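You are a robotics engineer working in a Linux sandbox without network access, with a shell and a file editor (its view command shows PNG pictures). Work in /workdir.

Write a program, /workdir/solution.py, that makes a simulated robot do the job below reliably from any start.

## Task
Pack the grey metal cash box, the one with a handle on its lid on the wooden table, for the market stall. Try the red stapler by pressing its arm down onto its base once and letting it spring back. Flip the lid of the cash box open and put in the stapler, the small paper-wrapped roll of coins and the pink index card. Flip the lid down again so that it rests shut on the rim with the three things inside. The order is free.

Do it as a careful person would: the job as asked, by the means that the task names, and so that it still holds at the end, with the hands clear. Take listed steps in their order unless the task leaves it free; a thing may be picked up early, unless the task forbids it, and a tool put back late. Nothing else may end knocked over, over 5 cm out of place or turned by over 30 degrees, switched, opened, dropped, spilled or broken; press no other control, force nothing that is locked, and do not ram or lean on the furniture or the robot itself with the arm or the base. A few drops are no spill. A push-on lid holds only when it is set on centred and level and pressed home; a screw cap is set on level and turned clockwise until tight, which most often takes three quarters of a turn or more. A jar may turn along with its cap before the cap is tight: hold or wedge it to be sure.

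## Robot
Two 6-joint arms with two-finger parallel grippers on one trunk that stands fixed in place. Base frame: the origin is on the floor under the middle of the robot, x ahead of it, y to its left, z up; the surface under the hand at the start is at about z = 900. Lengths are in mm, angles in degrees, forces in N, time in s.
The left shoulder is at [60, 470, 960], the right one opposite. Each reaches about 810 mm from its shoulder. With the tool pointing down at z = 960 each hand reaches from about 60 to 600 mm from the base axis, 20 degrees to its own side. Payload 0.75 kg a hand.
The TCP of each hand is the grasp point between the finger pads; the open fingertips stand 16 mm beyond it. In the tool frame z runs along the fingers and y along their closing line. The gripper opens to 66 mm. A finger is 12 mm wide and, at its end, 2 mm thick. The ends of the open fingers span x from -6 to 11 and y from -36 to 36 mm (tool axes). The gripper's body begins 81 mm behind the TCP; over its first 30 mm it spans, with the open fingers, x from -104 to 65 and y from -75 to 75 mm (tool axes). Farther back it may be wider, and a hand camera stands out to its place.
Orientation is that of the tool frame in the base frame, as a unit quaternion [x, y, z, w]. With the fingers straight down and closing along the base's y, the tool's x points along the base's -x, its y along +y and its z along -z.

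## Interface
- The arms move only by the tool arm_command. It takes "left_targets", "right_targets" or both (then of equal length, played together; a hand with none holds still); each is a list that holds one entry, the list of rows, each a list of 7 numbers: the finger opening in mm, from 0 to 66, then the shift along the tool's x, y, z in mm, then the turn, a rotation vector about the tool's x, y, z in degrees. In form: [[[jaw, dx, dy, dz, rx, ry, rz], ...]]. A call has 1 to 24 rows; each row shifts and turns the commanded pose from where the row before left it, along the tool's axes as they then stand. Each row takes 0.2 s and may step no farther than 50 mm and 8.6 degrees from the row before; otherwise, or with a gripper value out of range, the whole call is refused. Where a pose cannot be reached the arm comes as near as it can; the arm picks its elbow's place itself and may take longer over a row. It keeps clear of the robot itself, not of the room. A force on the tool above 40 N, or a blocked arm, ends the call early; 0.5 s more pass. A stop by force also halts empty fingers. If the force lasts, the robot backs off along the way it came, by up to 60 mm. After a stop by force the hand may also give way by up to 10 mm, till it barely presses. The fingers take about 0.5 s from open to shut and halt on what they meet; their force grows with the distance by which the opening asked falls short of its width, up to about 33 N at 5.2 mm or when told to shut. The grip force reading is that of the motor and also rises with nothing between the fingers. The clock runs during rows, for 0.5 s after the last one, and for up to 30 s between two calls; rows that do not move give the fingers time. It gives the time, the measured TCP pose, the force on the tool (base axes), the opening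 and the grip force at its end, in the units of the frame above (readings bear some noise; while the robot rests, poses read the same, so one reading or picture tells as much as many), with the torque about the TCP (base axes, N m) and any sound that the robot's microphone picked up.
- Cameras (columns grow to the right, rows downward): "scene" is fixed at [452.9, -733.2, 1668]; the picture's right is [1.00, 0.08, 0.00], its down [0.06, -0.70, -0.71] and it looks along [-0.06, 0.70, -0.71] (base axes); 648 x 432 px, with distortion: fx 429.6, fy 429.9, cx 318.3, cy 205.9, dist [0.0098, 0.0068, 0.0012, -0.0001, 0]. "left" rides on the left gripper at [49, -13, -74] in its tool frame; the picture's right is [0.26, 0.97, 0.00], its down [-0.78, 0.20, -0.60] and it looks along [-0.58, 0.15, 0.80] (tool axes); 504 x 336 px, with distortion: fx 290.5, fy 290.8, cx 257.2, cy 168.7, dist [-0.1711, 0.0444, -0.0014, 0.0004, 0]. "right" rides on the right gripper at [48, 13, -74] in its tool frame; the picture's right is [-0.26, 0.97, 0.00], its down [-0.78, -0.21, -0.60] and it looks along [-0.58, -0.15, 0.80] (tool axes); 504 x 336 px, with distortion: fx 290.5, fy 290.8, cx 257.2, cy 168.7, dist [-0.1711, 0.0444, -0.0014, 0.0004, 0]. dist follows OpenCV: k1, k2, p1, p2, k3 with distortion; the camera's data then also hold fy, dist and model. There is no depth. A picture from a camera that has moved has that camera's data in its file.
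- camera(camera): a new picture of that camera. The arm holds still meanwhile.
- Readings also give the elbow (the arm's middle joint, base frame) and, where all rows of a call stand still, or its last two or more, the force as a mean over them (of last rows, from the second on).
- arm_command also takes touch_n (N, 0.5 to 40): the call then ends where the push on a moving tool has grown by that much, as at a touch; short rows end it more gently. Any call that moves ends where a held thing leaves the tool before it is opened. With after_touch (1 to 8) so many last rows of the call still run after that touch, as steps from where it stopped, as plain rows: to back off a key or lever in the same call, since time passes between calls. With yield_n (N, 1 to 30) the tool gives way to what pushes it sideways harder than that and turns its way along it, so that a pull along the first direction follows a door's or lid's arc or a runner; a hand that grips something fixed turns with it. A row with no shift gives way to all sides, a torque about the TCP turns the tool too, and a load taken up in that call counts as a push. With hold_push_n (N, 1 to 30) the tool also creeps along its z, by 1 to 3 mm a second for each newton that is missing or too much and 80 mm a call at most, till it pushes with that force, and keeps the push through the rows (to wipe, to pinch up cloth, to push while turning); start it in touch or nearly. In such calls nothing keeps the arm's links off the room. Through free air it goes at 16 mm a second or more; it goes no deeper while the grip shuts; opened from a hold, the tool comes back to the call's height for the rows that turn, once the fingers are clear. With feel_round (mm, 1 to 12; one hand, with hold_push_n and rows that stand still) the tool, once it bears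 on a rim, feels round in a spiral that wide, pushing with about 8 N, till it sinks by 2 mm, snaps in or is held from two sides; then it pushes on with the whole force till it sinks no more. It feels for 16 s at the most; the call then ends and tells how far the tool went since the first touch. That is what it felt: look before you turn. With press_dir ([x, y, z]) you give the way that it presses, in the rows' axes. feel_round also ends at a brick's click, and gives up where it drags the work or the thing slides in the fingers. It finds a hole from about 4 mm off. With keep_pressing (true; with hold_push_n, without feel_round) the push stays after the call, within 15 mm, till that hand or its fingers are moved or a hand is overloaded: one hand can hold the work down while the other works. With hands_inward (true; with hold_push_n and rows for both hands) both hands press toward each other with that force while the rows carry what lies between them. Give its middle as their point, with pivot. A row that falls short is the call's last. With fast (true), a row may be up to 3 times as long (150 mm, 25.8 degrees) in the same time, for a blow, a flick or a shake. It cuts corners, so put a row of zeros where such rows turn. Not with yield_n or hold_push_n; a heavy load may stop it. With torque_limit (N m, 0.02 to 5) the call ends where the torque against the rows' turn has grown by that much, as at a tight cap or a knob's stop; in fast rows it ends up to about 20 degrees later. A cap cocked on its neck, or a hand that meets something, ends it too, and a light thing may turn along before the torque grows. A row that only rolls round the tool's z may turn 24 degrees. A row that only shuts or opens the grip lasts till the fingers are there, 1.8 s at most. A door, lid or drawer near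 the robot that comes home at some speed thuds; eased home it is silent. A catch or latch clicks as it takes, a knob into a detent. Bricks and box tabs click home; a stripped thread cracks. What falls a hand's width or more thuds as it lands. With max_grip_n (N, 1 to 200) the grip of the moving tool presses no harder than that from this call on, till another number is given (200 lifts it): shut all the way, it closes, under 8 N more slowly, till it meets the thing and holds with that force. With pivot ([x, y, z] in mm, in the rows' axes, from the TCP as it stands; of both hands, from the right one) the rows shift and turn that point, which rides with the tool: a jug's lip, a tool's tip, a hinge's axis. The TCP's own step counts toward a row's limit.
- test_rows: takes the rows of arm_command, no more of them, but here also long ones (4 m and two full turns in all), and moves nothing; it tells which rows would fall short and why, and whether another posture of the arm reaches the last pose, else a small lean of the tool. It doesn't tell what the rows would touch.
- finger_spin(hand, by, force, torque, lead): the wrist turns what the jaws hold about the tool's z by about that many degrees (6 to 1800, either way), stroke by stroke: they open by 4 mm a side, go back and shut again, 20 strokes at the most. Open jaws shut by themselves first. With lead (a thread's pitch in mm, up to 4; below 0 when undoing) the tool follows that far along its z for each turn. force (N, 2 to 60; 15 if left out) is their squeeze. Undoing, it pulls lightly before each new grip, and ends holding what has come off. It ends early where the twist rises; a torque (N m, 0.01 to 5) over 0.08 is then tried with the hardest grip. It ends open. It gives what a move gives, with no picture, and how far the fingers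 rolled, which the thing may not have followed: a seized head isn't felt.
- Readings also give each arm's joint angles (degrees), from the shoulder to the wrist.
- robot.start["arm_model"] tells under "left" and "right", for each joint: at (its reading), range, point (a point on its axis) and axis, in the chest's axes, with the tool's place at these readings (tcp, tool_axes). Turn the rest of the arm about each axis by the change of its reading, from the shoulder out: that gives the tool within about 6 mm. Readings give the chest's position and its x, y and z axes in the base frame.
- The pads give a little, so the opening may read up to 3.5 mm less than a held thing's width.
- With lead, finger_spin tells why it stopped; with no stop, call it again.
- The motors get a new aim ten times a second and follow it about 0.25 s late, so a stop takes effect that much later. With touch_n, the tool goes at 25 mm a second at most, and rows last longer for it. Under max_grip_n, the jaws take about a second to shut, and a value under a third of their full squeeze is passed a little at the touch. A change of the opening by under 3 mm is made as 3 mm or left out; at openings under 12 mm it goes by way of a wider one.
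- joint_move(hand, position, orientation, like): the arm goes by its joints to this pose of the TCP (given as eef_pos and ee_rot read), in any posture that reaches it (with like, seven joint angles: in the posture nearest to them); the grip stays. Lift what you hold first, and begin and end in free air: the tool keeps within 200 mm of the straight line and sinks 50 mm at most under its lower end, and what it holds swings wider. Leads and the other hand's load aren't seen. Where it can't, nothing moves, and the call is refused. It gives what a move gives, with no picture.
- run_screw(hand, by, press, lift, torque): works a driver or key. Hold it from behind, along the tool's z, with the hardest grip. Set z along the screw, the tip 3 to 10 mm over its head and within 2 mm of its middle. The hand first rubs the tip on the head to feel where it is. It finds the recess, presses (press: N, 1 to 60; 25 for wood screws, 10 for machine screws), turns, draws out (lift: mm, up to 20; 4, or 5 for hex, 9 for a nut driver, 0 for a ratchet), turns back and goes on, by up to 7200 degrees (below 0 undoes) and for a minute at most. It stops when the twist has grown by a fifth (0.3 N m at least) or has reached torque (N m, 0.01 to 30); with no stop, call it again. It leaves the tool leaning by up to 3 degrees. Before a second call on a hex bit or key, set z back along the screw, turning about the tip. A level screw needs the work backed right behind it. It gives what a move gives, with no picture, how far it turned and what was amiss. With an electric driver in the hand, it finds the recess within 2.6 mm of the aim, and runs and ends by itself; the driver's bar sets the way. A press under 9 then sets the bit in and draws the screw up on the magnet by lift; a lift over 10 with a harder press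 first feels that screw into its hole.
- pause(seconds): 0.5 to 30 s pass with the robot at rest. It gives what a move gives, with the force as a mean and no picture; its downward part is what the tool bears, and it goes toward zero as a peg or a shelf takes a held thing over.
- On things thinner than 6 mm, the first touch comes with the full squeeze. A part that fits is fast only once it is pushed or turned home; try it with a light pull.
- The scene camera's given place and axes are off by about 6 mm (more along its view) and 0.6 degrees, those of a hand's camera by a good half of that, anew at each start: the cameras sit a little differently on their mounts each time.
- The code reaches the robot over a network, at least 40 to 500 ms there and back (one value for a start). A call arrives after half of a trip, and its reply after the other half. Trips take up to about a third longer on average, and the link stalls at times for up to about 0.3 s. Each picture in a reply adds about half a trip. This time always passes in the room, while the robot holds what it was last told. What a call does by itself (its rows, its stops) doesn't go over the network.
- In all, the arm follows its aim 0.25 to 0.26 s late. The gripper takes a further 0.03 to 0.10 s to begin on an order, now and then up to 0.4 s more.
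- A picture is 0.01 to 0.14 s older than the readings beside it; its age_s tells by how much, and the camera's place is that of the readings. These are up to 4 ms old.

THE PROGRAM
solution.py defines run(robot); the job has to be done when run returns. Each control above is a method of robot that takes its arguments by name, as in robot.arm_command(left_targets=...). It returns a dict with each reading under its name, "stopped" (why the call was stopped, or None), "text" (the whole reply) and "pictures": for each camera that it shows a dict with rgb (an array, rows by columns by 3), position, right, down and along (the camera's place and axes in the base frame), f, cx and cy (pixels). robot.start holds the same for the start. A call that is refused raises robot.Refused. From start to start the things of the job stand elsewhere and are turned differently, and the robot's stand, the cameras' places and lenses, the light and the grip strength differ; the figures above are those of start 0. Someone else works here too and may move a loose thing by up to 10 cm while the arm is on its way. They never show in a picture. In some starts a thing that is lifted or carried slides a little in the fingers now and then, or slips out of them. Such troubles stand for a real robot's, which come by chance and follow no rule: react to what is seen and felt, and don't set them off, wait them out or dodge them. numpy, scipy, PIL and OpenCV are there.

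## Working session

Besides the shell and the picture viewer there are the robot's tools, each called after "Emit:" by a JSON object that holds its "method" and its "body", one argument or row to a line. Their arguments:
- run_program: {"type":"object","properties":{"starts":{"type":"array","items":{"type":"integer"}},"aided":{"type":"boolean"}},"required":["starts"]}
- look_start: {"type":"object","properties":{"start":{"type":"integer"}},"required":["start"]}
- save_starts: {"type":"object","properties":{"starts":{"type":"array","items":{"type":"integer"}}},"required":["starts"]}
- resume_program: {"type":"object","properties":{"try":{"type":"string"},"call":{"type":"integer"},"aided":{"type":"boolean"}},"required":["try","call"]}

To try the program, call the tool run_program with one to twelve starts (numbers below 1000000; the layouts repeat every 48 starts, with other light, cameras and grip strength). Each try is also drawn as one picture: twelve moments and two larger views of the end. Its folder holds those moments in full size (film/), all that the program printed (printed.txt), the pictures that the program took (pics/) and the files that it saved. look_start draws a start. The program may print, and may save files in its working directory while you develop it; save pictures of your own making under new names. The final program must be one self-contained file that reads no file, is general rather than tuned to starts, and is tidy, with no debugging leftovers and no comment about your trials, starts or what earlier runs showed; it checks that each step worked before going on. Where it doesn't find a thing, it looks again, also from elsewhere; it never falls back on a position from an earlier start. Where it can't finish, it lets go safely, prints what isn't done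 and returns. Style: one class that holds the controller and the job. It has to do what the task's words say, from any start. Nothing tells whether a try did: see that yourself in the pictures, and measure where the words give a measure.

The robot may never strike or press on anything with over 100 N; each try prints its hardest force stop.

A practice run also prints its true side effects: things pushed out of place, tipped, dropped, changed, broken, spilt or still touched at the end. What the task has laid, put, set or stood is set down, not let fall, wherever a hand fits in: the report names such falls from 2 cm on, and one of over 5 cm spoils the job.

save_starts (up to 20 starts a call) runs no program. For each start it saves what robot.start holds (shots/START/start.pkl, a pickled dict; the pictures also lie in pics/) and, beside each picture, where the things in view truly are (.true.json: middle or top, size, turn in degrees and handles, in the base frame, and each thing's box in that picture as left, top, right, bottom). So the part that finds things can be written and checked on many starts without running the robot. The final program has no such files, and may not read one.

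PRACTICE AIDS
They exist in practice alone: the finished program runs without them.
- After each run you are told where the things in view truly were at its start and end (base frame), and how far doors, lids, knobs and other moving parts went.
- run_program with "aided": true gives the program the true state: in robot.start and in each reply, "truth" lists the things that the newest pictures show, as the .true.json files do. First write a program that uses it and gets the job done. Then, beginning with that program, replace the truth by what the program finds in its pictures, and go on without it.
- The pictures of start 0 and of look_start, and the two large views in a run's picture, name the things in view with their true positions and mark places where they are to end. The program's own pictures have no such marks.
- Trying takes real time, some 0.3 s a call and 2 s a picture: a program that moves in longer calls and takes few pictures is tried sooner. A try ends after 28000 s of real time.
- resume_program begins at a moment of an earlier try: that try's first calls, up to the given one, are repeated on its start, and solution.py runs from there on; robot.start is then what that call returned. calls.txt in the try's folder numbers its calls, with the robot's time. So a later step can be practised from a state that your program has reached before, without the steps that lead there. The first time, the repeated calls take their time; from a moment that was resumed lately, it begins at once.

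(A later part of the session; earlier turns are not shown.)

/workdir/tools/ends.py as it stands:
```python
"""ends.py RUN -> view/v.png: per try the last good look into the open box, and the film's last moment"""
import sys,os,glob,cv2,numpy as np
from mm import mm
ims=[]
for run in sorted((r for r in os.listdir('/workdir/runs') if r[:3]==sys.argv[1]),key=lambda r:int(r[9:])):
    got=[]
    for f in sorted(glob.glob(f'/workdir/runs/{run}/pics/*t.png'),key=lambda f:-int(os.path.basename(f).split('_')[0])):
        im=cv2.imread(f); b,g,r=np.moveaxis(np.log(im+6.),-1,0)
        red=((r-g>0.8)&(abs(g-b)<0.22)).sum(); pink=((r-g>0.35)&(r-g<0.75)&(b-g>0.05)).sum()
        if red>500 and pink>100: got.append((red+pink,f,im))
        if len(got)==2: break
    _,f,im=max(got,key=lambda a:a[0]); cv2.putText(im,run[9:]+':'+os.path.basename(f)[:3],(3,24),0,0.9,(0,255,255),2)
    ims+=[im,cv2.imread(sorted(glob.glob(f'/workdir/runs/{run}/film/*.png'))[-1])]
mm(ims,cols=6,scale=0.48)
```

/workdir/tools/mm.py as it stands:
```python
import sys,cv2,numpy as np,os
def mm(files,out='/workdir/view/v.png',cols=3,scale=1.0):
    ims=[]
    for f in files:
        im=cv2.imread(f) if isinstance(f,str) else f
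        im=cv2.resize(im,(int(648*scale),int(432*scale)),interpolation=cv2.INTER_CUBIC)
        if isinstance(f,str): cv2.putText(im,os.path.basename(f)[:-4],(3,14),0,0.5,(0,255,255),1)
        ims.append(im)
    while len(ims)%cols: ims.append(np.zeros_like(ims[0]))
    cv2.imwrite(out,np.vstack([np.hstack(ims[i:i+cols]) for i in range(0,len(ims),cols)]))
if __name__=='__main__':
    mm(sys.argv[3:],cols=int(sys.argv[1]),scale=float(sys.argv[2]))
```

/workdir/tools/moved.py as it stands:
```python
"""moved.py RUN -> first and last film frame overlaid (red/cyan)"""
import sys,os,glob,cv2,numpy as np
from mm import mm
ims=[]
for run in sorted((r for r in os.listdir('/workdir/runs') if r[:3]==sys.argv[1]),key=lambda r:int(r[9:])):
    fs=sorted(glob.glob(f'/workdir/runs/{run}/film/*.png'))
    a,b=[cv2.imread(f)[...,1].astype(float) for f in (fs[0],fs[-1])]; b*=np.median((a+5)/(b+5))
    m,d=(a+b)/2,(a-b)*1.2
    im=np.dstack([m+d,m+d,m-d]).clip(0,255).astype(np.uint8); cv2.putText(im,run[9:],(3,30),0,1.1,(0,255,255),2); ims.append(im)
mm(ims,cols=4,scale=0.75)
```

Emit:
{"method": "run_program", "body": {
  "starts": [189,163,165,167,181,185,202,188,183,173,237,147]
}}

```text
start 189: the program ran to its end; ended at 516 s after 297 calls; force stops 0; side effects: none; picture: runs/055_start189/film.png
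truly, at the start (base frame, mm): stapler arm middle [362.0, 40.0, 941.0], turned to -0.0 degrees (shut 0.0, open 9.0); cash box lid middle [616.0, -113.0, 976.0], turned to -0.0 degrees (shut 0.0, open 105.0); stapler middle [363.0, 39.0, 916.0], turned 135.0 degrees; cash box middle [615.0, -111.0, 926.0], turned 18.0 degrees; coin roll middle [332.0, -297.0, 912.0], turned -140.0 degrees; index card middle [407.0, 243.0, 901.0], turned 20.0 degrees; rubber stamp middle [350.0, -377.0, 939.0], turned 90.0 degrees; postal scale middle [420.0, -710.0, 909.0], turned -90.0 degrees; postal scale tare button middle [334.0, -765.0, 919.0], slid to -0.0 (shut 0.0, open 2.0); badge press ram middle [705.0, -307.0, 1046.0], slid to -0.0 (shut 0.0, open 75.0)
truly, at the end (base frame, mm): stapler arm middle [589.0, -133.0, 947.0], turned to -0.0 degrees (shut 0.0, open 9.0); cash box lid middle [613.0, -108.0, 976.0], turned to -0.0 degrees (shut 0.0, open 105.0); stapler middle [588.0, -134.0, 922.0], turned 44.0 degrees; cash box middle [612.0, -106.0, 926.0], turned 19.0 degrees; index card middle [629.0, -106.0, 905.0], turned -2.0 degrees; rubber stamp middle [350.0, -377.0, 939.0], turned 90.0 degrees; postal scale middle [420.0, -710.0, 909.0], turned -90.0 degrees; postal scale tare button middle [334.0, -765.0, 919.0], slid to -0.0 (shut 0.0, open 2.0); badge press ram middle [705.0, -307.0, 1046.0], slid to -0.0 (shut 0.0, open 75.0)
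truly, parts that move: stapler arm turns from 0 (shut) to 9 (open) degrees: -0 at the start, -0 to 9 on the way, -0 at the end; cash box lid turns from 0 (shut) to 105 (open) degrees: -0 at the start, -0 to 105 on the way, -0 at the end; postal scale tare button slides from 0 (shut) to 2 (open) mm: -0 at the start, -0 to -0 on the way, -0 at the end; badge press ram slides from 0 (shut) to 75 (open) mm: -0 at the start, -0 to -0 on the way, -0 at the end; badge press hand lever turns from 0 (shut) to 85 (open) degrees: -0 at the start, -0 to -0 on the way, -0 at the end; safe three key slides from 0 (shut) to 2 (open) mm: -0 at the start, -0 to -0 on the way, -0 at the end; safe one key slides from 0 (shut) to 2 (open) mm: -0 at the start, -0 to -0 on the way, -0 at the end; binding punch punch lever turns from 0 (shut) to 70 (open) degrees: -0 at the start, -0 to -0 on the way, -0 at the end

start 163: the program ran to its end; ended at 633 s after 367 calls; force stops 0; side effects: none; picture: runs/055_start163/film.png
truly, at the start (base frame, mm): stapler arm middle [376.0, 114.0, 941.0], turned to -0.0 degrees (shut 0.0, open 9.0); cash box lid middle [535.0, -168.0, 976.0], turned to -0.0 degrees (shut 0.0, open 105.0); stapler middle [377.0, 114.0, 916.0], turned 166.0 degrees; cash box middle [533.0, -168.0, 926.0], turned 95.0 degrees; coin roll middle [374.0, -149.0, 912.0], turned -136.0 degrees; index card middle [343.0, 278.0, 901.0], turned 6.0 degrees; rubber stamp middle [350.0, -380.0, 939.0], turned 90.0 degrees; postal scale middle [420.0, -610.0, 909.0], turned -90.0 degrees; postal scale tare button middle [334.0, -665.0, 919.0], slid to -0.0 (shut 0.0, open 2.0); microwave door middle [6.0, -708.0, 1001.0], turned to 0.0 degrees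 (shut 0.0, open 100.0); badge press ram middle [705.0, -310.0, 1046.0], slid to -0.0 (shut 0.0, open 75.0)
truly, at the end (base frame, mm): cash box lid middle [527.0, -162.0, 976.0], turned to -0.0 degrees (shut 0.0, open 105.0); cash box middle [525.0, -162.0, 926.0], turned 97.0 degrees; index card middle [505.0, -129.0, 905.0], turned 110.0 degrees; rubber stamp middle [350.0, -380.0, 939.0], turned 90.0 degrees; postal scale middle [420.0, -610.0, 909.0], turned -90.0 degrees; postal scale tare button middle [334.0, -665.0, 919.0], slid to -0.0 (shut 0.0, open 2.0); badge press ram middle [705.0, -310.0, 1046.0], slid to -0.0 (shut 0.0, open 75.0)
truly, parts that move: stapler arm turns from 0 (shut) to 9 (open) degrees: -0 at the start, -0 to 9 on the way, -0 at the end; cash box lid turns from 0 (shut) to 105 (open) degrees: -0 at the start, -0 to 105 on the way, -0 at the end; postal scale tare button slides from 0 (shut) to 2 (open) mm: -0 at the start, -0 to -0 on the way, -0 at the end; microwave door turns from 0 (shut) to 100 (open) degrees: 0 at the start, 0 to 0 on the way, 0 at the end; badge press ram slides from 0 (shut) to 75 (open) mm: -0 at the start, -0 to -0 on the way, -0 at the end; badge press hand lever turns from 0 (shut) to 85 (open) degrees: -0 at the start, -0 to -0 on the way, -0 at the end; binding punch punch lever turns from 0 (shut) to 70 (open) degrees: -0 at the start, -0 to -0 on the way, -0 at the end; safe three key slides from 0 (shut) to 2 (open) mm: -0 at the start, -0 to -0 on the way, -0 at the end
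Could not yet open the lid: the stapler does not show where it was.
Could not yet open the lid: the stapler has been moved.

start 165: the program ran to its end; ended at 452 s after 279 calls; force stops 0; side effects: none; picture: runs/055_start165/film.png
truly, at the start (base frame, mm): stapler arm middle [390.0, -7.0, 941.0], turned to -0.0 degrees (shut 0.0, open 9.0); cash box lid middle [556.0, -211.0, 976.0], turned to -0.0 degrees (shut 0.0, open 105.0); stapler middle [389.0, -8.0, 916.0], turned 27.0 degrees; cash box middle [556.0, -213.0, 926.0], turned -176.0 degrees; coin roll middle [311.0, -271.0, 912.0], turned -106.0 degrees; index card middle [340.0, 125.0, 901.0], turned 77.0 degrees; rubber stamp middle [350.0, -481.0, 939.0], turned 90.0 degrees; badge press ram middle [705.0, -411.0, 1046.0], slid to -0.0 (shut 0.0, open 75.0); postal scale middle [420.0, -810.0, 909.0], turned -90.0 degrees
truly, at the end (base frame, mm): stapler arm middle [570.0, -234.0, 947.0], turned to -0.0 degrees (shut 0.0, open 9.0); cash box lid middle [558.0, -219.0, 976.0], turned to -0.0 degrees (shut 0.0, open 105.0); stapler middle [569.0, -234.0, 922.0], turned 17.0 degrees; cash box middle [558.0, -221.0, 926.0], turned -176.0 degrees; index card middle [549.0, -250.0, 905.0], turned -3.0 degrees; rubber stamp middle [350.0, -481.0, 939.0], turned 90.0 degrees; badge press ram middle [705.0, -411.0, 1046.0], slid to -0.0 (shut 0.0, open 75.0); postal scale middle [420.0, -810.0, 909.0], turned -90.0 degrees
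truly, parts that move: stapler arm turns from 0 (shut) to 9 (open) degrees: -0 at the start, -0 to 9 on the way, -0 at the end; cash box lid turns from 0 (shut) to 105 (open) degrees: -0 at the start, -0 to 105 on the way, -0 at the end; badge press ram slides from 0 (shut) to 75 (open) mm: -0 at the start, -0 to -0 on the way, -0 at the end; safe three key slides from 0 (shut) to 2 (open) mm: -0 at the start, -0 to -0 on the way, -0 at the end; safe two key slides from 0 (shut) to 2 (open) mm: -0 at the start, -0 to -0 on the way, -0 at the end; safe one key slides from 0 (shut) to 2 (open) mm: -0 at the start, -0 to -0 on the way, -0 at the end; binding punch punch lever turns from 0 (shut) to 70 (open) degrees: -0 at the start, -0 to -0 on the way, -0 at the end; badge press hand lever turns from 0 (shut) to 85 (open) degrees: -0 at the start, -0 to -0 on the way, -0 at the end

start 167: the program ran to its end; ended at 662 s after 298 calls; force stops 0; side effects: none; picture: runs/055_start167/film.png
truly, at the start (base frame, mm): stapler arm middle [361.0, -134.0, 941.0], turned to -0.0 degrees (shut 0.0, open 9.0); cash box lid middle [603.0, -230.0, 976.0], turned to -0.0 degrees (shut 0.0, open 105.0); stapler middle [360.0, -134.0, 916.0], turned -20.0 degrees; cash box middle [603.0, -232.0, 926.0], turned 175.0 degrees; coin roll middle [383.0, -332.0, 912.0], turned 73.0 degrees; index card middle [379.0, 188.0, 901.0], turned -91.0 degrees; rubber stamp middle [350.0, -480.0, 939.0], turned 90.0 degrees
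truly, at the end (base frame, mm): cash box lid middle [602.0, -227.0, 976.0], turned to -0.0 degrees (shut 0.0, open 105.0); cash box middle [602.0, -229.0, 926.0], turned 175.0 degrees; index card middle [611.0, -263.0, 905.0], turned 171.0 degrees; rubber stamp middle [350.0, -480.0, 939.0], turned 90.0 degrees
truly, parts that move: stapler arm turns from 0 (shut) to 9 (open) degrees: -0 at the start, -0 to 9 on the way, -0 at the end; cash box lid turns from 0 (shut) to 105 (open) degrees: -0 at the start, -0 to 105 on the way, -0 at the end; badge press ram slides from 0 (shut) to 75 (open) mm: -0 at the start, -0 to -0 on the way, -0 at the end; badge press hand lever turns from 0 (shut) to 85 (open) degrees: -0 at the start, -0 to -0 on the way, -0 at the end; postal scale tare button slides from 0 (shut) to 2 (open) mm: -0 at the start, -0 to -0 on the way, -0 at the end; binding punch punch lever turns from 0 (shut) to 70 (open) degrees: -0 at the start, -0 to -0 on the way, -0 at the end

start 181: the program ran to its end; ended at 580 s after 349 calls; force stops 0; side effects: none; picture: runs/055_start181/film.png
truly, at the start (base frame, mm): stapler arm middle [350.0, 46.0, 941.0], turned to -0.0 degrees (shut 0.0, open 9.0); cash box lid middle [547.0, -130.0, 976.0], turned to -0.0 degrees (shut 0.0, open 105.0); stapler middle [350.0, 45.0, 916.0], turned 109.0 degrees; cash box middle [545.0, -130.0, 926.0], turned 91.0 degrees; coin roll middle [327.0, -241.0, 912.0], turned 23.0 degrees; index card middle [337.0, 275.0, 901.0], turned 59.0 degrees; rubber stamp middle [350.0, -380.0, 939.0], turned 90.0 degrees; postal scale middle [420.0, -610.0, 909.0], turned -90.0 degrees; postal scale tare button middle [334.0, -665.0, 919.0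], slid to -0.0 (shut 0.0, open 2.0); microwave door middle [6.0, -708.0, 1001.0], turned to 0.0 degrees (shut 0.0, open 100.0); badge press ram middle [705.0, -310.0, 1046.0], slid to -0.0 (shut 0.0, open 75.0)
truly, at the end (base frame, mm): cash box lid middle [540.0, -128.0, 976.0], turned to -0.0 degrees (shut 0.0, open 105.0); cash box middle [538.0, -128.0, 926.0], turned 92.0 degrees; index card middle [552.0, -133.0, 905.0], turned 102.0 degrees; rubber stamp middle [350.0, -380.0, 939.0], turned 90.0 degrees; postal scale tare button middle [334.0, -665.0, 919.0], slid to -0.0 (shut 0.0, open 2.0); postal scale middle [420.0, -610.0, 909.0], turned -90.0 degrees; microwave door middle [6.0, -708.0, 1001.0], turned to 0.0 degrees (shut 0.0, open 100.0)
truly, parts that move: stapler arm turns from 0 (shut) to 9 (open) degrees: -0 at the start, -0 to 9 on the way, -0 at the end; cash box lid turns from 0 (shut) to 105 (open) degrees: -0 at the start, -0 to 105 on the way, -0 at the end; postal scale tare button slides from 0 (shut) to 2 (open) mm: -0 at the start, -0 to -0 on the way, -0 at the end; microwave door turns from 0 (shut) to 100 (open) degrees: 0 at the start, 0 to 0 on the way, 0 at the end; badge press ram slides from 0 (shut) to 75 (open) mm: -0 at the start, -0 to -0 on the way, -0 at the end; badge press hand lever turns from 0 (shut) to 85 (open) degrees: -0 at the start, -0 to -0 on the way, -0 at the end; safe three key slides from 0 (shut) to 2 (open) mm: -0 at the start, -0 to -0 on the way, -0 at the end; binding punch punch lever turns from 0 (shut) to 70 (open) degrees: -0 at the start, -0 to -0 on the way, -0 at the end
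Could not yet open the lid: stopped in row 6 (right hand): the held thing left the tool; the commanded pose is now the measured one.

start 185: the program ran to its end; ended at 699 s after 344 calls; force stops 0; side effects: none; picture: runs/055_start185/film.png
truly, at the start (base frame, mm): stapler arm middle [397.0, 196.0, 941.0], turned to -0.0 degrees (shut 0.0, open 9.0); cash box lid middle [529.0, -86.0, 976.0], turned to -0.0 degrees (shut 0.0, open 105.0); stapler middle [396.0, 196.0, 916.0], turned -7.0 degrees; cash box middle [527.0, -86.0, 926.0], turned 92.0 degrees; coin roll middle [334.0, -13.0, 912.0], turned 47.0 degrees; index card middle [356.0, 324.0, 901.0], turned -121.0 degrees; rubber stamp middle [350.0, -272.0, 939.0], turned 90.0 degrees; postal scale middle [420.0, -610.0, 909.0], turned -90.0 degrees; postal scale tare button middle [334.0, -665.0, 919.0], slid to -0.0 (shut 0.0, open 2.0); microwave door middle [6.0, -708.0, 1001.0], turned to 0.0 degrees (shut 0.0, open 100.0)
truly, at the end (base frame, mm): cash box lid middle [531.0, -82.0, 976.0], turned to -0.0 degrees (shut 0.0, open 105.0); cash box middle [529.0, -82.0, 926.0], turned 94.0 degrees; index card middle [523.0, -105.0, 905.0], turned -76.0 degrees; postal scale middle [420.0, -610.0, 909.0], turned -90.0 degrees; rubber stamp middle [350.0, -272.0, 939.0], turned 90.0 degrees; postal scale tare button middle [334.0, -665.0, 919.0], slid to -0.0 (shut 0.0, open 2.0)
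truly, parts that move: stapler arm turns from 0 (shut) to 9 (open) degrees: -0 at the start, -0 to 9 on the way, -0 at the end; cash box lid turns from 0 (shut) to 105 (open) degrees: -0 at the start, -0 to 105 on the way, -0 at the end; postal scale tare button slides from 0 (shut) to 2 (open) mm: -0 at the start, -0 to -0 on the way, -0 at the end; microwave door turns from 0 (shut) to 100 (open) degrees: 0 at the start, 0 to 0 on the way, 0 at the end; binding punch punch lever turns from 0 (shut) to 70 (open) degrees: -0 at the start, -0 to -0 on the way, -0 at the end; badge press ram slides from 0 (shut) to 75 (open) mm: -0 at the start, -0 to -0 on the way, -0 at the end; badge press hand lever turns from 0 (shut) to 85 (open) degrees: -0 at the start, -0 to -0 on the way, -0 at the end; top filing cabinet drawer slides from 0 (shut) to 535 (open) mm: 0 at the start, 0 to 0 on the way, 0 at the end

start 202: the program ran to its end; ended at 443 s after 266 calls; force stops 0; side effects: none; picture: runs/055_start202/film.png
truly, at the start (base frame, mm): stapler arm middle [341.0, -30.0, 941.0], turned to -0.0 degrees (shut 0.0, open 9.0); cash box lid middle [569.0, -140.0, 976.0], turned to -0.0 degrees (shut 0.0, open 105.0); stapler middle [340.0, -29.0, 916.0], turned -45.0 degrees; cash box middle [569.0, -138.0, 926.0], turned 5.0 degrees; coin roll middle [399.0, -308.0, 912.0], turned 81.0 degrees; index card middle [375.0, 219.0, 901.0], turned 46.0 degrees; rubber stamp middle [350.0, -380.0, 939.0], turned 90.0 degrees
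truly, at the end (base frame, mm): stapler arm middle [541.0, -141.0, 947.0], turned to -0.0 degrees (shut 0.0, open 9.0); cash box lid middle [570.0, -124.0, 976.0], turned to -0.0 degrees (shut 0.0, open 105.0); stapler middle [542.0, -140.0, 922.0], turned -154.0 degrees; cash box middle [569.0, -122.0, 926.0], turned 5.0 degrees; index card middle [580.0, -141.0, 905.0], turned 1.0 degrees; rubber stamp middle [350.0, -380.0, 939.0], turned 90.0 degrees
truly, parts that move: stapler arm turns from 0 (shut) to 9 (open) degrees: -0 at the start, -0 to 9 on the way, -0 at the end; cash box lid turns from 0 (shut) to 105 (open) degrees: -0 at the start, -0 to 105 on the way, -0 at the end; badge press ram slides from 0 (shut) to 75 (open) mm: -0 at the start, -0 to -0 on the way, -0 at the end; binding punch punch lever turns from 0 (shut) to 70 (open) degrees: -0 at the start, -0 to -0 on the way, -0 at the end; badge press hand lever turns from 0 (shut) to 85 (open) degrees: -0 at the start, -0 to -0 on the way, -0 at the end; safe one key slides from 0 (shut) to 2 (open) mm: -0 at the start, -0 to -0 on the way, -0 at the end; postal scale tare button slides from 0 (shut) to 2 (open) mm: -0 at the start, -0 to -0 on the way, -0 at the end
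Could not yet open the lid: the lid did not come up.
Could not yet put the index card in: there is no clear way.

start 188: the program ran to its end; ended at 597 s after 360 calls; force stops 0; side effects: none; picture: runs/055_start188/film.png
truly, at the start (base frame, mm): stapler arm middle [492.0, 131.0, 941.0], turned to -0.0 degrees (shut 0.0, open 9.0); cash box lid middle [640.0, -208.0, 976.0], turned to -0.0 degrees (shut 0.0, open 105.0); stapler middle [491.0, 132.0, 916.0], turned -51.0 degrees; cash box middle [642.0, -208.0, 926.0], turned -95.0 degrees; coin roll middle [484.0, -138.0, 912.0], turned 84.0 degrees; index card middle [508.0, 272.0, 901.0], turned 88.0 degrees; rubber stamp middle [450.0, -382.0, 939.0], turned 90.0 degrees; postal scale middle [520.0, -710.0, 909.0], turned -90.0 degrees; microwave door middle [106.0, -808.0, 1001.0], turned to 0.0 degrees (shut 0.0, open 100.0)
truly, at the end (base frame, mm): stapler arm middle [631.0, -192.0, 947.0], turned to -0.0 degrees (shut 0.0, open 9.0); cash box lid middle [635.0, -204.0, 976.0], turned to -0.0 degrees (shut 0.0, open 105.0); stapler middle [631.0, -190.0, 922.0], turned -105.0 degrees; cash box middle [637.0, -204.0, 926.0], turned -94.0 degrees; index card middle [660.0, -192.0, 905.0], turned 73.0 degrees; rubber stamp middle [450.0, -382.0, 939.0], turned 90.0 degrees; postal scale tare button middle [434.0, -765.0, 919.0], slid to -0.0 (shut 0.0, open 2.0); postal scale middle [520.0, -710.0, 909.0], turned -90.0 degrees; microwave door middle [106.0, -808.0, 1001.0], turned to 0.0 degrees (shut 0.0, open 100.0)
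truly, parts that move: stapler arm turns from 0 (shut) to 9 (open) degrees: -0 at the start, -0 to 9 on the way, -0 at the end; cash box lid turns from 0 (shut) to 105 (open) degrees: -0 at the start, -0 to 105 on the way, -0 at the end; microwave door turns from 0 (shut) to 100 (open) degrees: 0 at the start, 0 to 0 on the way, 0 at the end; binding punch punch lever turns from 0 (shut) to 70 (open) degrees: -0 at the start, -0 to -0 on the way, -0 at the end; badge press ram slides from 0 (shut) to 75 (open) mm: -0 at the start, -0 to -0 on the way, -0 at the end; badge press hand lever turns from 0 (shut) to 85 (open) degrees: -0 at the start, -0 to -0 on the way, -0 at the end; safe one key slides from 0 (shut) to 2 (open) mm: -0 at the start, -0 to -0 on the way, -0 at the end; safe two key slides from 0 (shut) to 2 (open) mm: -0 at the start, -0 to -0 on the way, -0 at the end
Could not yet open the lid: the stapler has swung round in the fingers.

start 183: the program ran to its end; ended at 626 s after 363 calls; force stops 0; side effects: none; picture: runs/055_start183/film.png
truly, at the start (base frame, mm): stapler arm middle [486.0, 223.0, 941.0], turned to -0.0 degrees (shut 0.0, open 9.0); cash box lid middle [519.0, 56.0, 976.0], turned to -0.0 degrees (shut 0.0, open 105.0); stapler middle [485.0, 223.0, 916.0], turned 1.0 degrees; cash box middle [519.0, 54.0, 926.0], turned -171.0 degrees; coin roll middle [494.0, -145.0, 912.0], turned -127.0 degrees; index card middle [445.0, 318.0, 901.0], turned -27.0 degrees; postal scale tare button middle [434.0, -615.0, 919.0], slid to -0.0 (shut 0.0, open 2.0); microwave door middle [106.0, -658.0, 1001.0], turned to 0.0 degrees (shut 0.0, open 100.0); postal scale middle [520.0, -560.0, 909.0], turned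 -90.0 degrees; rubber stamp middle [450.0, -235.0, 939.0], turned 90.0 degrees
truly, at the end (base frame, mm): cash box lid middle [523.0, 49.0, 976.0], turned to -0.0 degrees (shut 0.0, open 105.0); cash box middle [523.0, 47.0, 926.0], turned -170.0 degrees; postal scale tare button middle [434.0, -615.0, 919.0], slid to -0.0 (shut 0.0, open 2.0); microwave door middle [106.0, -658.0, 1001.0], turned to 0.0 degrees (shut 0.0, open 100.0); postal scale middle [520.0, -560.0, 909.0], turned -90.0 degrees; rubber stamp middle [450.0, -235.0, 939.0], turned 90.0 degrees
truly, parts that move: stapler arm turns from 0 (shut) to 9 (open) degrees: -0 at the start, -0 to 9 on the way, -0 at the end; cash box lid turns from 0 (shut) to 105 (open) degrees: -0 at the start, -0 to 105 on the way, -0 at the end; postal scale tare button slides from 0 (shut) to 2 (open) mm: -0 at the start, -0 to -0 on the way, -0 at the end; microwave door turns from 0 (shut) to 100 (open) degrees: 0 at the start, 0 to 0 on the way, 0 at the end; badge press ram slides from 0 (shut) to 75 (open) mm: -0 at the start, -0 to -0 on the way, -0 at the end; binding punch punch lever turns from 0 (shut) to 70 (open) degrees: -0 at the start, -0 to -0 on the way, -0 at the end; badge press hand lever turns from 0 (shut) to 85 (open) degrees: -0 at the start, -0 to -0 on the way, -0 at the end
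Could not yet open the lid: there is no other place for the coin roll.
Could not yet open the lid: the lid fell shut again.

start 173: the program ran to its end; ended at 453 s after 276 calls; force stops 0; side effects: none; picture: runs/055_start173/film.png
truly, at the start (base frame, mm): stapler arm middle [390.0, 169.0, 941.0], turned to -0.0 degrees (shut 0.0, open 9.0); cash box lid middle [532.0, -126.0, 976.0], turned to -0.0 degrees (shut 0.0, open 105.0); stapler middle [391.0, 168.0, 916.0], turned 143.0 degrees; cash box middle [534.0, -126.0, 926.0], turned -90.0 degrees; coin roll middle [354.0, -83.0, 912.0], turned 95.0 degrees; index card middle [421.0, 334.0, 901.0], turned -126.0 degrees; postal scale tare button middle [384.0, -665.0, 919.0], slid to -0.0 (shut 0.0, open 2.0); rubber stamp middle [400.0, -271.0, 939.0], turned 90.0 degrees; postal scale middle [470.0, -610.0, 909.0], turned -90.0 degrees; microwave door middle [56.0, -708.0, 1001.0], turned to 0.0 degrees (shut 0.0, open 100.0)
truly, at the end (base frame, mm): cash box lid middle [552.0, -124.0, 976.0], turned to -0.0 degrees (shut 0.0, open 105.0); cash box middle [554.0, -124.0, 926.0], turned -88.0 degrees; index card middle [556.0, -91.0, 905.0], turned 139.0 degrees; postal scale tare button middle [384.0, -665.0, 919.0], slid to -0.0 (shut 0.0, open 2.0); rubber stamp middle [400.0, -271.0, 939.0], turned 90.0 degrees; postal scale middle [470.0, -610.0, 909.0], turned -90.0 degrees; microwave door middle [56.0, -708.0, 1001.0], turned to 0.0 degrees (shut 0.0, open 100.0)
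truly, parts that move: stapler arm turns from 0 (shut) to 9 (open) degrees: -0 at the start, -0 to 9 on the way, -0 at the end; cash box lid turns from 0 (shut) to 105 (open) degrees: -0 at the start, -0 to 105 on the way, -0 at the end; postal scale tare button slides from 0 (shut) to 2 (open) mm: -0 at the start, -0 to -0 on the way, -0 at the end; microwave door turns from 0 (shut) to 100 (open) degrees: 0 at the start, 0 to 0 on the way, 0 at the end; badge press ram slides from 0 (shut) to 75 (open) mm: -0 at the start, -0 to -0 on the way, -0 at the end; safe three key slides from 0 (shut) to 2 (open) mm: -0 at the start, -0 to -0 on the way, -0 at the end; safe two key slides from 0 (shut) to 2 (open) mm: -0 at the start, -0 to -0 on the way, -0 at the end; safe one key slides from 0 (shut) to 2 (open) mm: -0 at the start, -0 to -0 on the way, -0 at the end
Could not yet put the coin roll in: the stapler was in the way of the coin roll.

start 237: the program ran to its end; ended at 790 s after 373 calls; force stops 0; side effects: coin roll was dropped, not set down; coin roll was let fall 8 cm into its place; picture: runs/055_start237/film.png
truly, at the start (base frame, mm): stapler arm middle [362.0, 40.0, 941.0], turned to -0.0 degrees (shut 0.0, open 9.0); cash box lid middle [616.0, -113.0, 976.0], turned to -0.0 degrees (shut 0.0, open 105.0); stapler middle [363.0, 39.0, 916.0], turned 135.0 degrees; cash box middle [615.0, -111.0, 926.0], turned 18.0 degrees; coin roll middle [332.0, -297.0, 912.0], turned -140.0 degrees; index card middle [407.0, 243.0, 901.0], turned 20.0 degrees; rubber stamp middle [350.0, -377.0, 939.0], turned 90.0 degrees; postal scale middle [420.0, -710.0, 909.0], turned -90.0 degrees; postal scale tare button middle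 [334.0, -765.0, 919.0], slid to -0.0 (shut 0.0, open 2.0); badge press ram middle [705.0, -307.0, 1046.0], slid to -0.0 (shut 0.0, open 75.0)
truly, at the end (base frame, mm): stapler arm middle [601.0, -127.0, 947.0], turned to -0.0 degrees (shut 0.0, open 9.0); cash box lid middle [609.0, -107.0, 976.0], turned to -0.0 degrees (shut 0.0, open 105.0); stapler middle [600.0, -128.0, 922.0], turned 40.0 degrees; cash box middle [609.0, -105.0, 926.0], turned 19.0 degrees; rubber stamp middle [350.0, -377.0, 939.0], turned 90.0 degrees; postal scale middle [420.0, -710.0, 909.0], turned -90.0 degrees; postal scale tare button middle [334.0, -765.0, 919.0], slid to -0.0 (shut 0.0, open 2.0); badge press ram middle [705.0, -307.0, 1046.0], slid to -0.0 (shut 0.0, open 75.0)
truly, parts that move: stapler arm turns from 0 (shut) to 9 (open) degrees: -0 at the start, -0 to 9 on the way, -0 at the end; cash box lid turns from 0 (shut) to 105 (open) degrees: -0 at the start, -0 to 105 on the way, -0 at the end; postal scale tare button slides from 0 (shut) to 2 (open) mm: -0 at the start, -0 to -0 on the way, -0 at the end; badge press ram slides from 0 (shut) to 75 (open) mm: -0 at the start, -0 to -0 on the way, -0 at the end; binding punch punch lever turns from 0 (shut) to 70 (open) degrees: -0 at the start, -0 to -0 on the way, -0 at the end; badge press hand lever turns from 0 (shut) to 85 (open) degrees: -0 at the start, -0 to -0 on the way, -0 at the end
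Could not yet put the coin roll in: the coin roll does not show where it was.
Could not yet put the coin roll in: the coin roll has been moved.
Could not yet put the coin roll in: stopped in row 5 (right hand): the held thing left the tool; the commanded pose is now the measured one.
Could not yet put the coin roll in: stopped in row 7 (right hand): the held thing left the tool; the commanded pose is now the measured one.
Could not yet put the coin roll in: stopped in row 16 (right hand): the held thing left the tool; the commanded pose is now the measured one.

start 147: the program ran to its end; ended at 543 s after 291 calls; force stops 0; side effects: none; picture: runs/055_start147/film.png
truly, at the start (base frame, mm): stapler arm middle [422.0, 94.0, 941.0], turned to -0.0 degrees (shut 0.0, open 9.0); cash box lid middle [558.0, -80.0, 976.0], turned to -0.0 degrees (shut 0.0, open 105.0); stapler middle [421.0, 94.0, 916.0], turned -3.0 degrees; cash box middle [560.0, -80.0, 926.0], turned -90.0 degrees; coin roll middle [449.0, -129.0, 912.0], turned -90.0 degrees; index card middle [460.0, 256.0, 901.0], turned 44.0 degrees; rubber stamp middle [400.0, -330.0, 939.0], turned 90.0 degrees; postal scale tare button middle [384.0, -615.0, 919.0], slid to -0.0 (shut 0.0, open 2.0); postal scale middle [470.0, -560.0, 909.0], turned -90.0 degrees; microwave door middle [56.0, -658.0, 1001.0], turned to 0.0 degrees (shut 0.0, open 100.0); outgoing parcel middle [500.0, -800.0, 934.0], turned 90.0 degrees
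truly, at the end (base frame, mm): cash box lid middle [574.0, -78.0, 976.0], turned to -0.0 degrees (shut 0.0, open 105.0); cash box middle [576.0, -78.0, 926.0], turned -89.0 degrees; index card middle [571.0, -52.0, 907.0], turned -71.0 degrees; rubber stamp middle [400.0, -330.0, 939.0], turned 90.0 degrees; postal scale tare button middle [384.0, -615.0, 919.0], slid to -0.0 (shut 0.0, open 2.0); postal scale middle [470.0, -560.0, 909.0], turned -90.0 degrees; microwave door middle [56.0, -658.0, 1001.0], turned to 0.0 degrees (shut 0.0, open 100.0); outgoing parcel middle [500.0, -800.0, 934.0], turned 90.0 degrees
truly, parts that move: stapler arm turns from 0 (shut) to 9 (open) degrees: -0 at the start, -0 to 9 on the way, -0 at the end; cash box lid turns from 0 (shut) to 105 (open) degrees: -0 at the start, -0 to 105 on the way, -0 at the end; postal scale tare button slides from 0 (shut) to 2 (open) mm: -0 at the start, -0 to -0 on the way, -0 at the end; microwave door turns from 0 (shut) to 100 (open) degrees: 0 at the start, 0 to 0 on the way, 0 at the end; badge press ram slides from 0 (shut) to 75 (open) mm: -0 at the start, -0 to -0 on the way, -0 at the end; badge press hand lever turns from 0 (shut) to 85 (open) degrees: -0 at the start, -0 to -0 on the way, -0 at the end; binding punch punch lever turns from 0 (shut) to 70 (open) degrees: -0 at the start, -0 to -0 on the way, -0 at the end; safe three key slides from 0 (shut) to 2 (open) mm: -0 at the start, -0 to -0 on the way, -0 at the end
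Could not yet open the lid: the fingers missed the coin roll.
```

```bash
cd /workdir/tools; python3 moved.py 055; cp ../view/v.png ../view/moved.png; sed -i 's/if red>500 and pink>100:/if 500<red<12000 and pink>100:/' ends.py; python3 ends.py 055; sed -n 1415,1585p ../solution.py
```

```text
        return self.plans(recipe, GRIPS[name].bounds)

    def room_among(self, name, pose, balls):
        """The least room between a thing at a pose and some balls."""
        middle, half = self.things[name].blocks[0]
        balls = np.vstack([np.zeros((0, 4)), *balls])
        balls = balls[balls[:, Z] - balls[:, 3] < TABLE + 2 * half[Z] + AMPLE]
        room = self.distances(apply(inverse(pose), balls[:, :3]), shift(*middle), half) - balls[:, 3]
        return room.min(-1, initial=2 * AMPLE)

    def plan_staging(self, name, next_arm, next_bounds, next_blocks, avoid):
        """Plans to set a thing down elsewhere: clear of some balls, and where a given arm can take it later."""
        blocks, balls = self.blocks(self.lid, [name]), self.things[name].balls

        def recipe(arm, x, y, yaw, *values):
            spot, grasp = lying(x, y, yaw), self.grasp(name, *values[:4])
            next_grasp = turn(Z, 180 * np.round(values[4])) @ self.grasp(name, *values[5:])
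            slacks = self.handling_slacks(arm, name, self.pose_of(name), grasp, blocks, True)
            slacks += self.handling_slacks(arm, name, spot, grasp, blocks, False)
            slacks += self.handling_slacks(next_arm, name, spot, next_grasp, next_blocks, True)
            centres = apply(spot, balls[:, :3])
            rooms = [centres[..., X] - self.edge + 5, self.left_end - 30 - centres[..., Y],
                     self.distances(centres, self.pose_of(BOX), (125, 84, 80))]
            slacks += [(room - balls[:, 3]).min(-1) / AMPLE for room in rooms]
            if self.things[CARD].found:
                room = self.distances(centres, self.pose_of(CARD), (63.5, 38, 60)) - balls[:, 3]
                slacks.append(np.maximum(room.min(-1) / AMPLE, 0))
            return slacks + [self.room_among(name, spot, avoid) / AMPLE - 0.3], self.awkwardness(*values[:4])

        spots = [(self.edge + 25, self.edge + 300), (self.right_end, self.left_end), (-200, 200)]
        return self.plans(recipe, spots + GRIPS[name].bounds + [(0, 1)] + next_bounds)

    def take(self, arm, name, poses):
        """Take a thing up. A function gives the tool's poses: before it, close to it, at it and lifted."""
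        before, close, there, lifted = self.prepare(arm, name, poses)
        self.set_jaw(arm, GRIPS[name].taking)
        self.glide(arm, close)
        self.settle(arm)
        self.check_in_place(arm, name)
        self.glide(arm, there, 8, False)
        if reason := self.attempt(partial(self.grip, arm, name, GRIPS[name].widths)):
            self.set_jaw(arm, GRIPS[name].taking)
            self.glide(arm, before, free=False)
            self.rediscover(name)
            raise Setback(reason)
        arm.load, arm.taken, self.things[name].found = name, there, False
        red = self.picture(arm.name).maps["red"] if name == STAPLER else None
        self.glide(arm, lifted, 12)
        if not self.holds(arm):
            raise Setback(f"the {name} has slipped from the fingers")
        if name == STAPLER and self.overlap(red, self.picture(arm.name).maps["red"]) < 0.65:
            raise Setback("the stapler has swung round in the fingers")

    @staticmethod
    def overlap(first, second):
        return np.minimum(first, second).sum() / (np.maximum(first, second).sum() + 1)

    def holds(self, arm):
        """Whether the load is between the fingers. The card may be too thin for the jaws to tell, but it shows."""
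        if arm.load != CARD or arm.width > 0.25:
            return arm.width >= GRIPS[arm.load].widths[0]
        ahead = apply(self.tool(arm), grid(np.arange(-40, 41, 4)[:, None], np.arange(-20, 21), 40))
        return np.median(self.values_at(self.picture(arm.name), ahead, "pink").data.sum(1)) > 0.7

    def put(self, arm, tool):
        """Carry the load to a pose of the tool, lower it till it rests and let go."""
        self.travel(arm, self.joints_for(arm, shift(z=LIFT) @ tool))
        self.settle(arm)
        self.check_in_place(arm, BOX)
        self.sink(arm, tool, 14)
        if (self.tool(arm) - tool)[Z, 3] > 12:
            raise Setback(f"the {arm.load} has met something on its way down")
        self.let_go(arm)
        self.glide(arm, self.tool(arm) @ shift(z=-BACK_OFF), 12, False)

    def let_go(self, arm):
        name, arm.load = arm.load, None
        self.believe(name, place_in(self.tool(arm) @ arm.grip), 12)
        self.set_jaw(arm, GRIPS[name].leaving)

    def move_thing(self, name, plan, spot):
        """Carry out a plan for the stapler or the coin roll. A function gives the pose for its first values."""
        arm, grasp = plan.arm, self.grasp(name, *plan.values[3:7])

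        def poses():
            tool = self.pose_of(name) @ grasp
            return tool @ shift(z=-BACK_OFF), tool @ shift(z=-25), tool, shift(z=LIFT) @ tool

        arm.grip = inverse(grasp)
        self.take(arm, name, poses)
        self.put(arm, spot(*plan.values[:3]) @ grasp)

    def give_room(self, name):
        """Get the other thing, the open lid or the whole box out of the way of a thing that cannot be taken."""
        for other in self.loose():
            if other != name and (plans := self.plan_taking(name, other)) and self.plan_taking(other):
                self.set_aside(other, self.best(plans).swept)
                raise Setback(f"the {other} was in the way of the {name}")
        if self.lid:
            self.shut_lid()
            raise Setback(f"the open lid was in the way of the {name}")
        for length, angle in product((30, 55), np.radians(range(0, 360, 30))):
            goal = self.place_of(BOX) + [length * np.cos(angle), length * np.sin(angle), 0]
            with self.supposing(goal):
                fits = self.thing_slack(BOX, stacked(lying(*goal)), self.blocks(0, [BOX])) > 0.3
                helps = fits and self.least_cost(self.plan_taking(name)) < 2.5
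            if helps and (plans := self.plan_slide(goal, ())):
                self.slide_box(goal, plans)
                raise Setback(f"the cash box was in the way of the {name}")

    def set_aside(self, name, avoid=(), stand=None):
        """Move a thing out of some balls' way, to where it can be packed from; if need be, by way of both arms."""
        if not self.plan_taking(name):
            self.give_room(name)
        with self.supposing(self.place_of(BOX) if stand is None else stand):
            packings, later = self.plan_packing(name, take=False), self.later_blocks(name)
        packer = self.best(packings, f"the {name} cannot be put into the box").arm

        def direct():
            for packing in packings:
                bounds = [(value, value) for value in packing.values[3:]]
                for plan in self.plan_staging(name, packing.arm, bounds, later, avoid):
                    plan.cost += packing.cost
                    yield plan

        plans = list(direct())
        if self.least_cost(plans) > 5:
            relay = self.plan_staging(name, packer, GRIPS[name].bounds, self.blocks(self.lid, [name]), ())
            if self.least_cost(relay) < self.least_cost(plans) - 4:
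                self.restage(name, relay)
                plans = list(direct())
        self.restage(name, plans)

    def restage(self, name, plans):
        plan = self.best(plans, f"there is no other place for the {name}")
        self.move_thing(name, plan, lying)
        self.find(plan.arm, name)

    def loose(self):
        """The things that still lie on the table and may be set aside."""
        return [name for name in (STAPLER, COINS) if self.things[name].found]

    def easiest(self, planner, complaint):
        """A planner's best plan; where the loose things make that much harder, the best one without them."""
        plans = planner(())
        if self.least_cost(plans) > 2.5 and self.loose():
            free = planner(self.loose())
            plans = free if self.least_cost(free) < self.least_cost(plans) - 1.5 else plans
        return self.best(plans, complaint)

    def in_the_way(self, swept):
        return [name for name in self.loose() if self.room_among(name, self.pose_of(name), swept) < 0]

    def clear_way(self, planner, complaint):
        """A planner's easiest plan, with the things set aside that are in its way."""
        plan = self.easiest(planner, complaint)
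        for name in self.in_the_way(plan.swept):
            self.set_aside(name, plan.swept)
        return plan

    def pack_thing(self, name):
        last = self.plan_packing(STAPLER) if name == COINS and STAPLER in self.loose() else []
        reserved = self.best(last).swept if last else ()
        plans = self.plan_packing(name, reserved=reserved)
        if not plans:
            self.set_aside(name)
            plans = self.plan_packing(name, reserved=reserved)
        self.move_thing(name, self.best(plans, f"the {name} cannot be brought into the box"), self.in_box)

    # ------------------------------------------------------------------- card
    # The card is slid part way over the table's edge, pinched there by its faces, and laid
```

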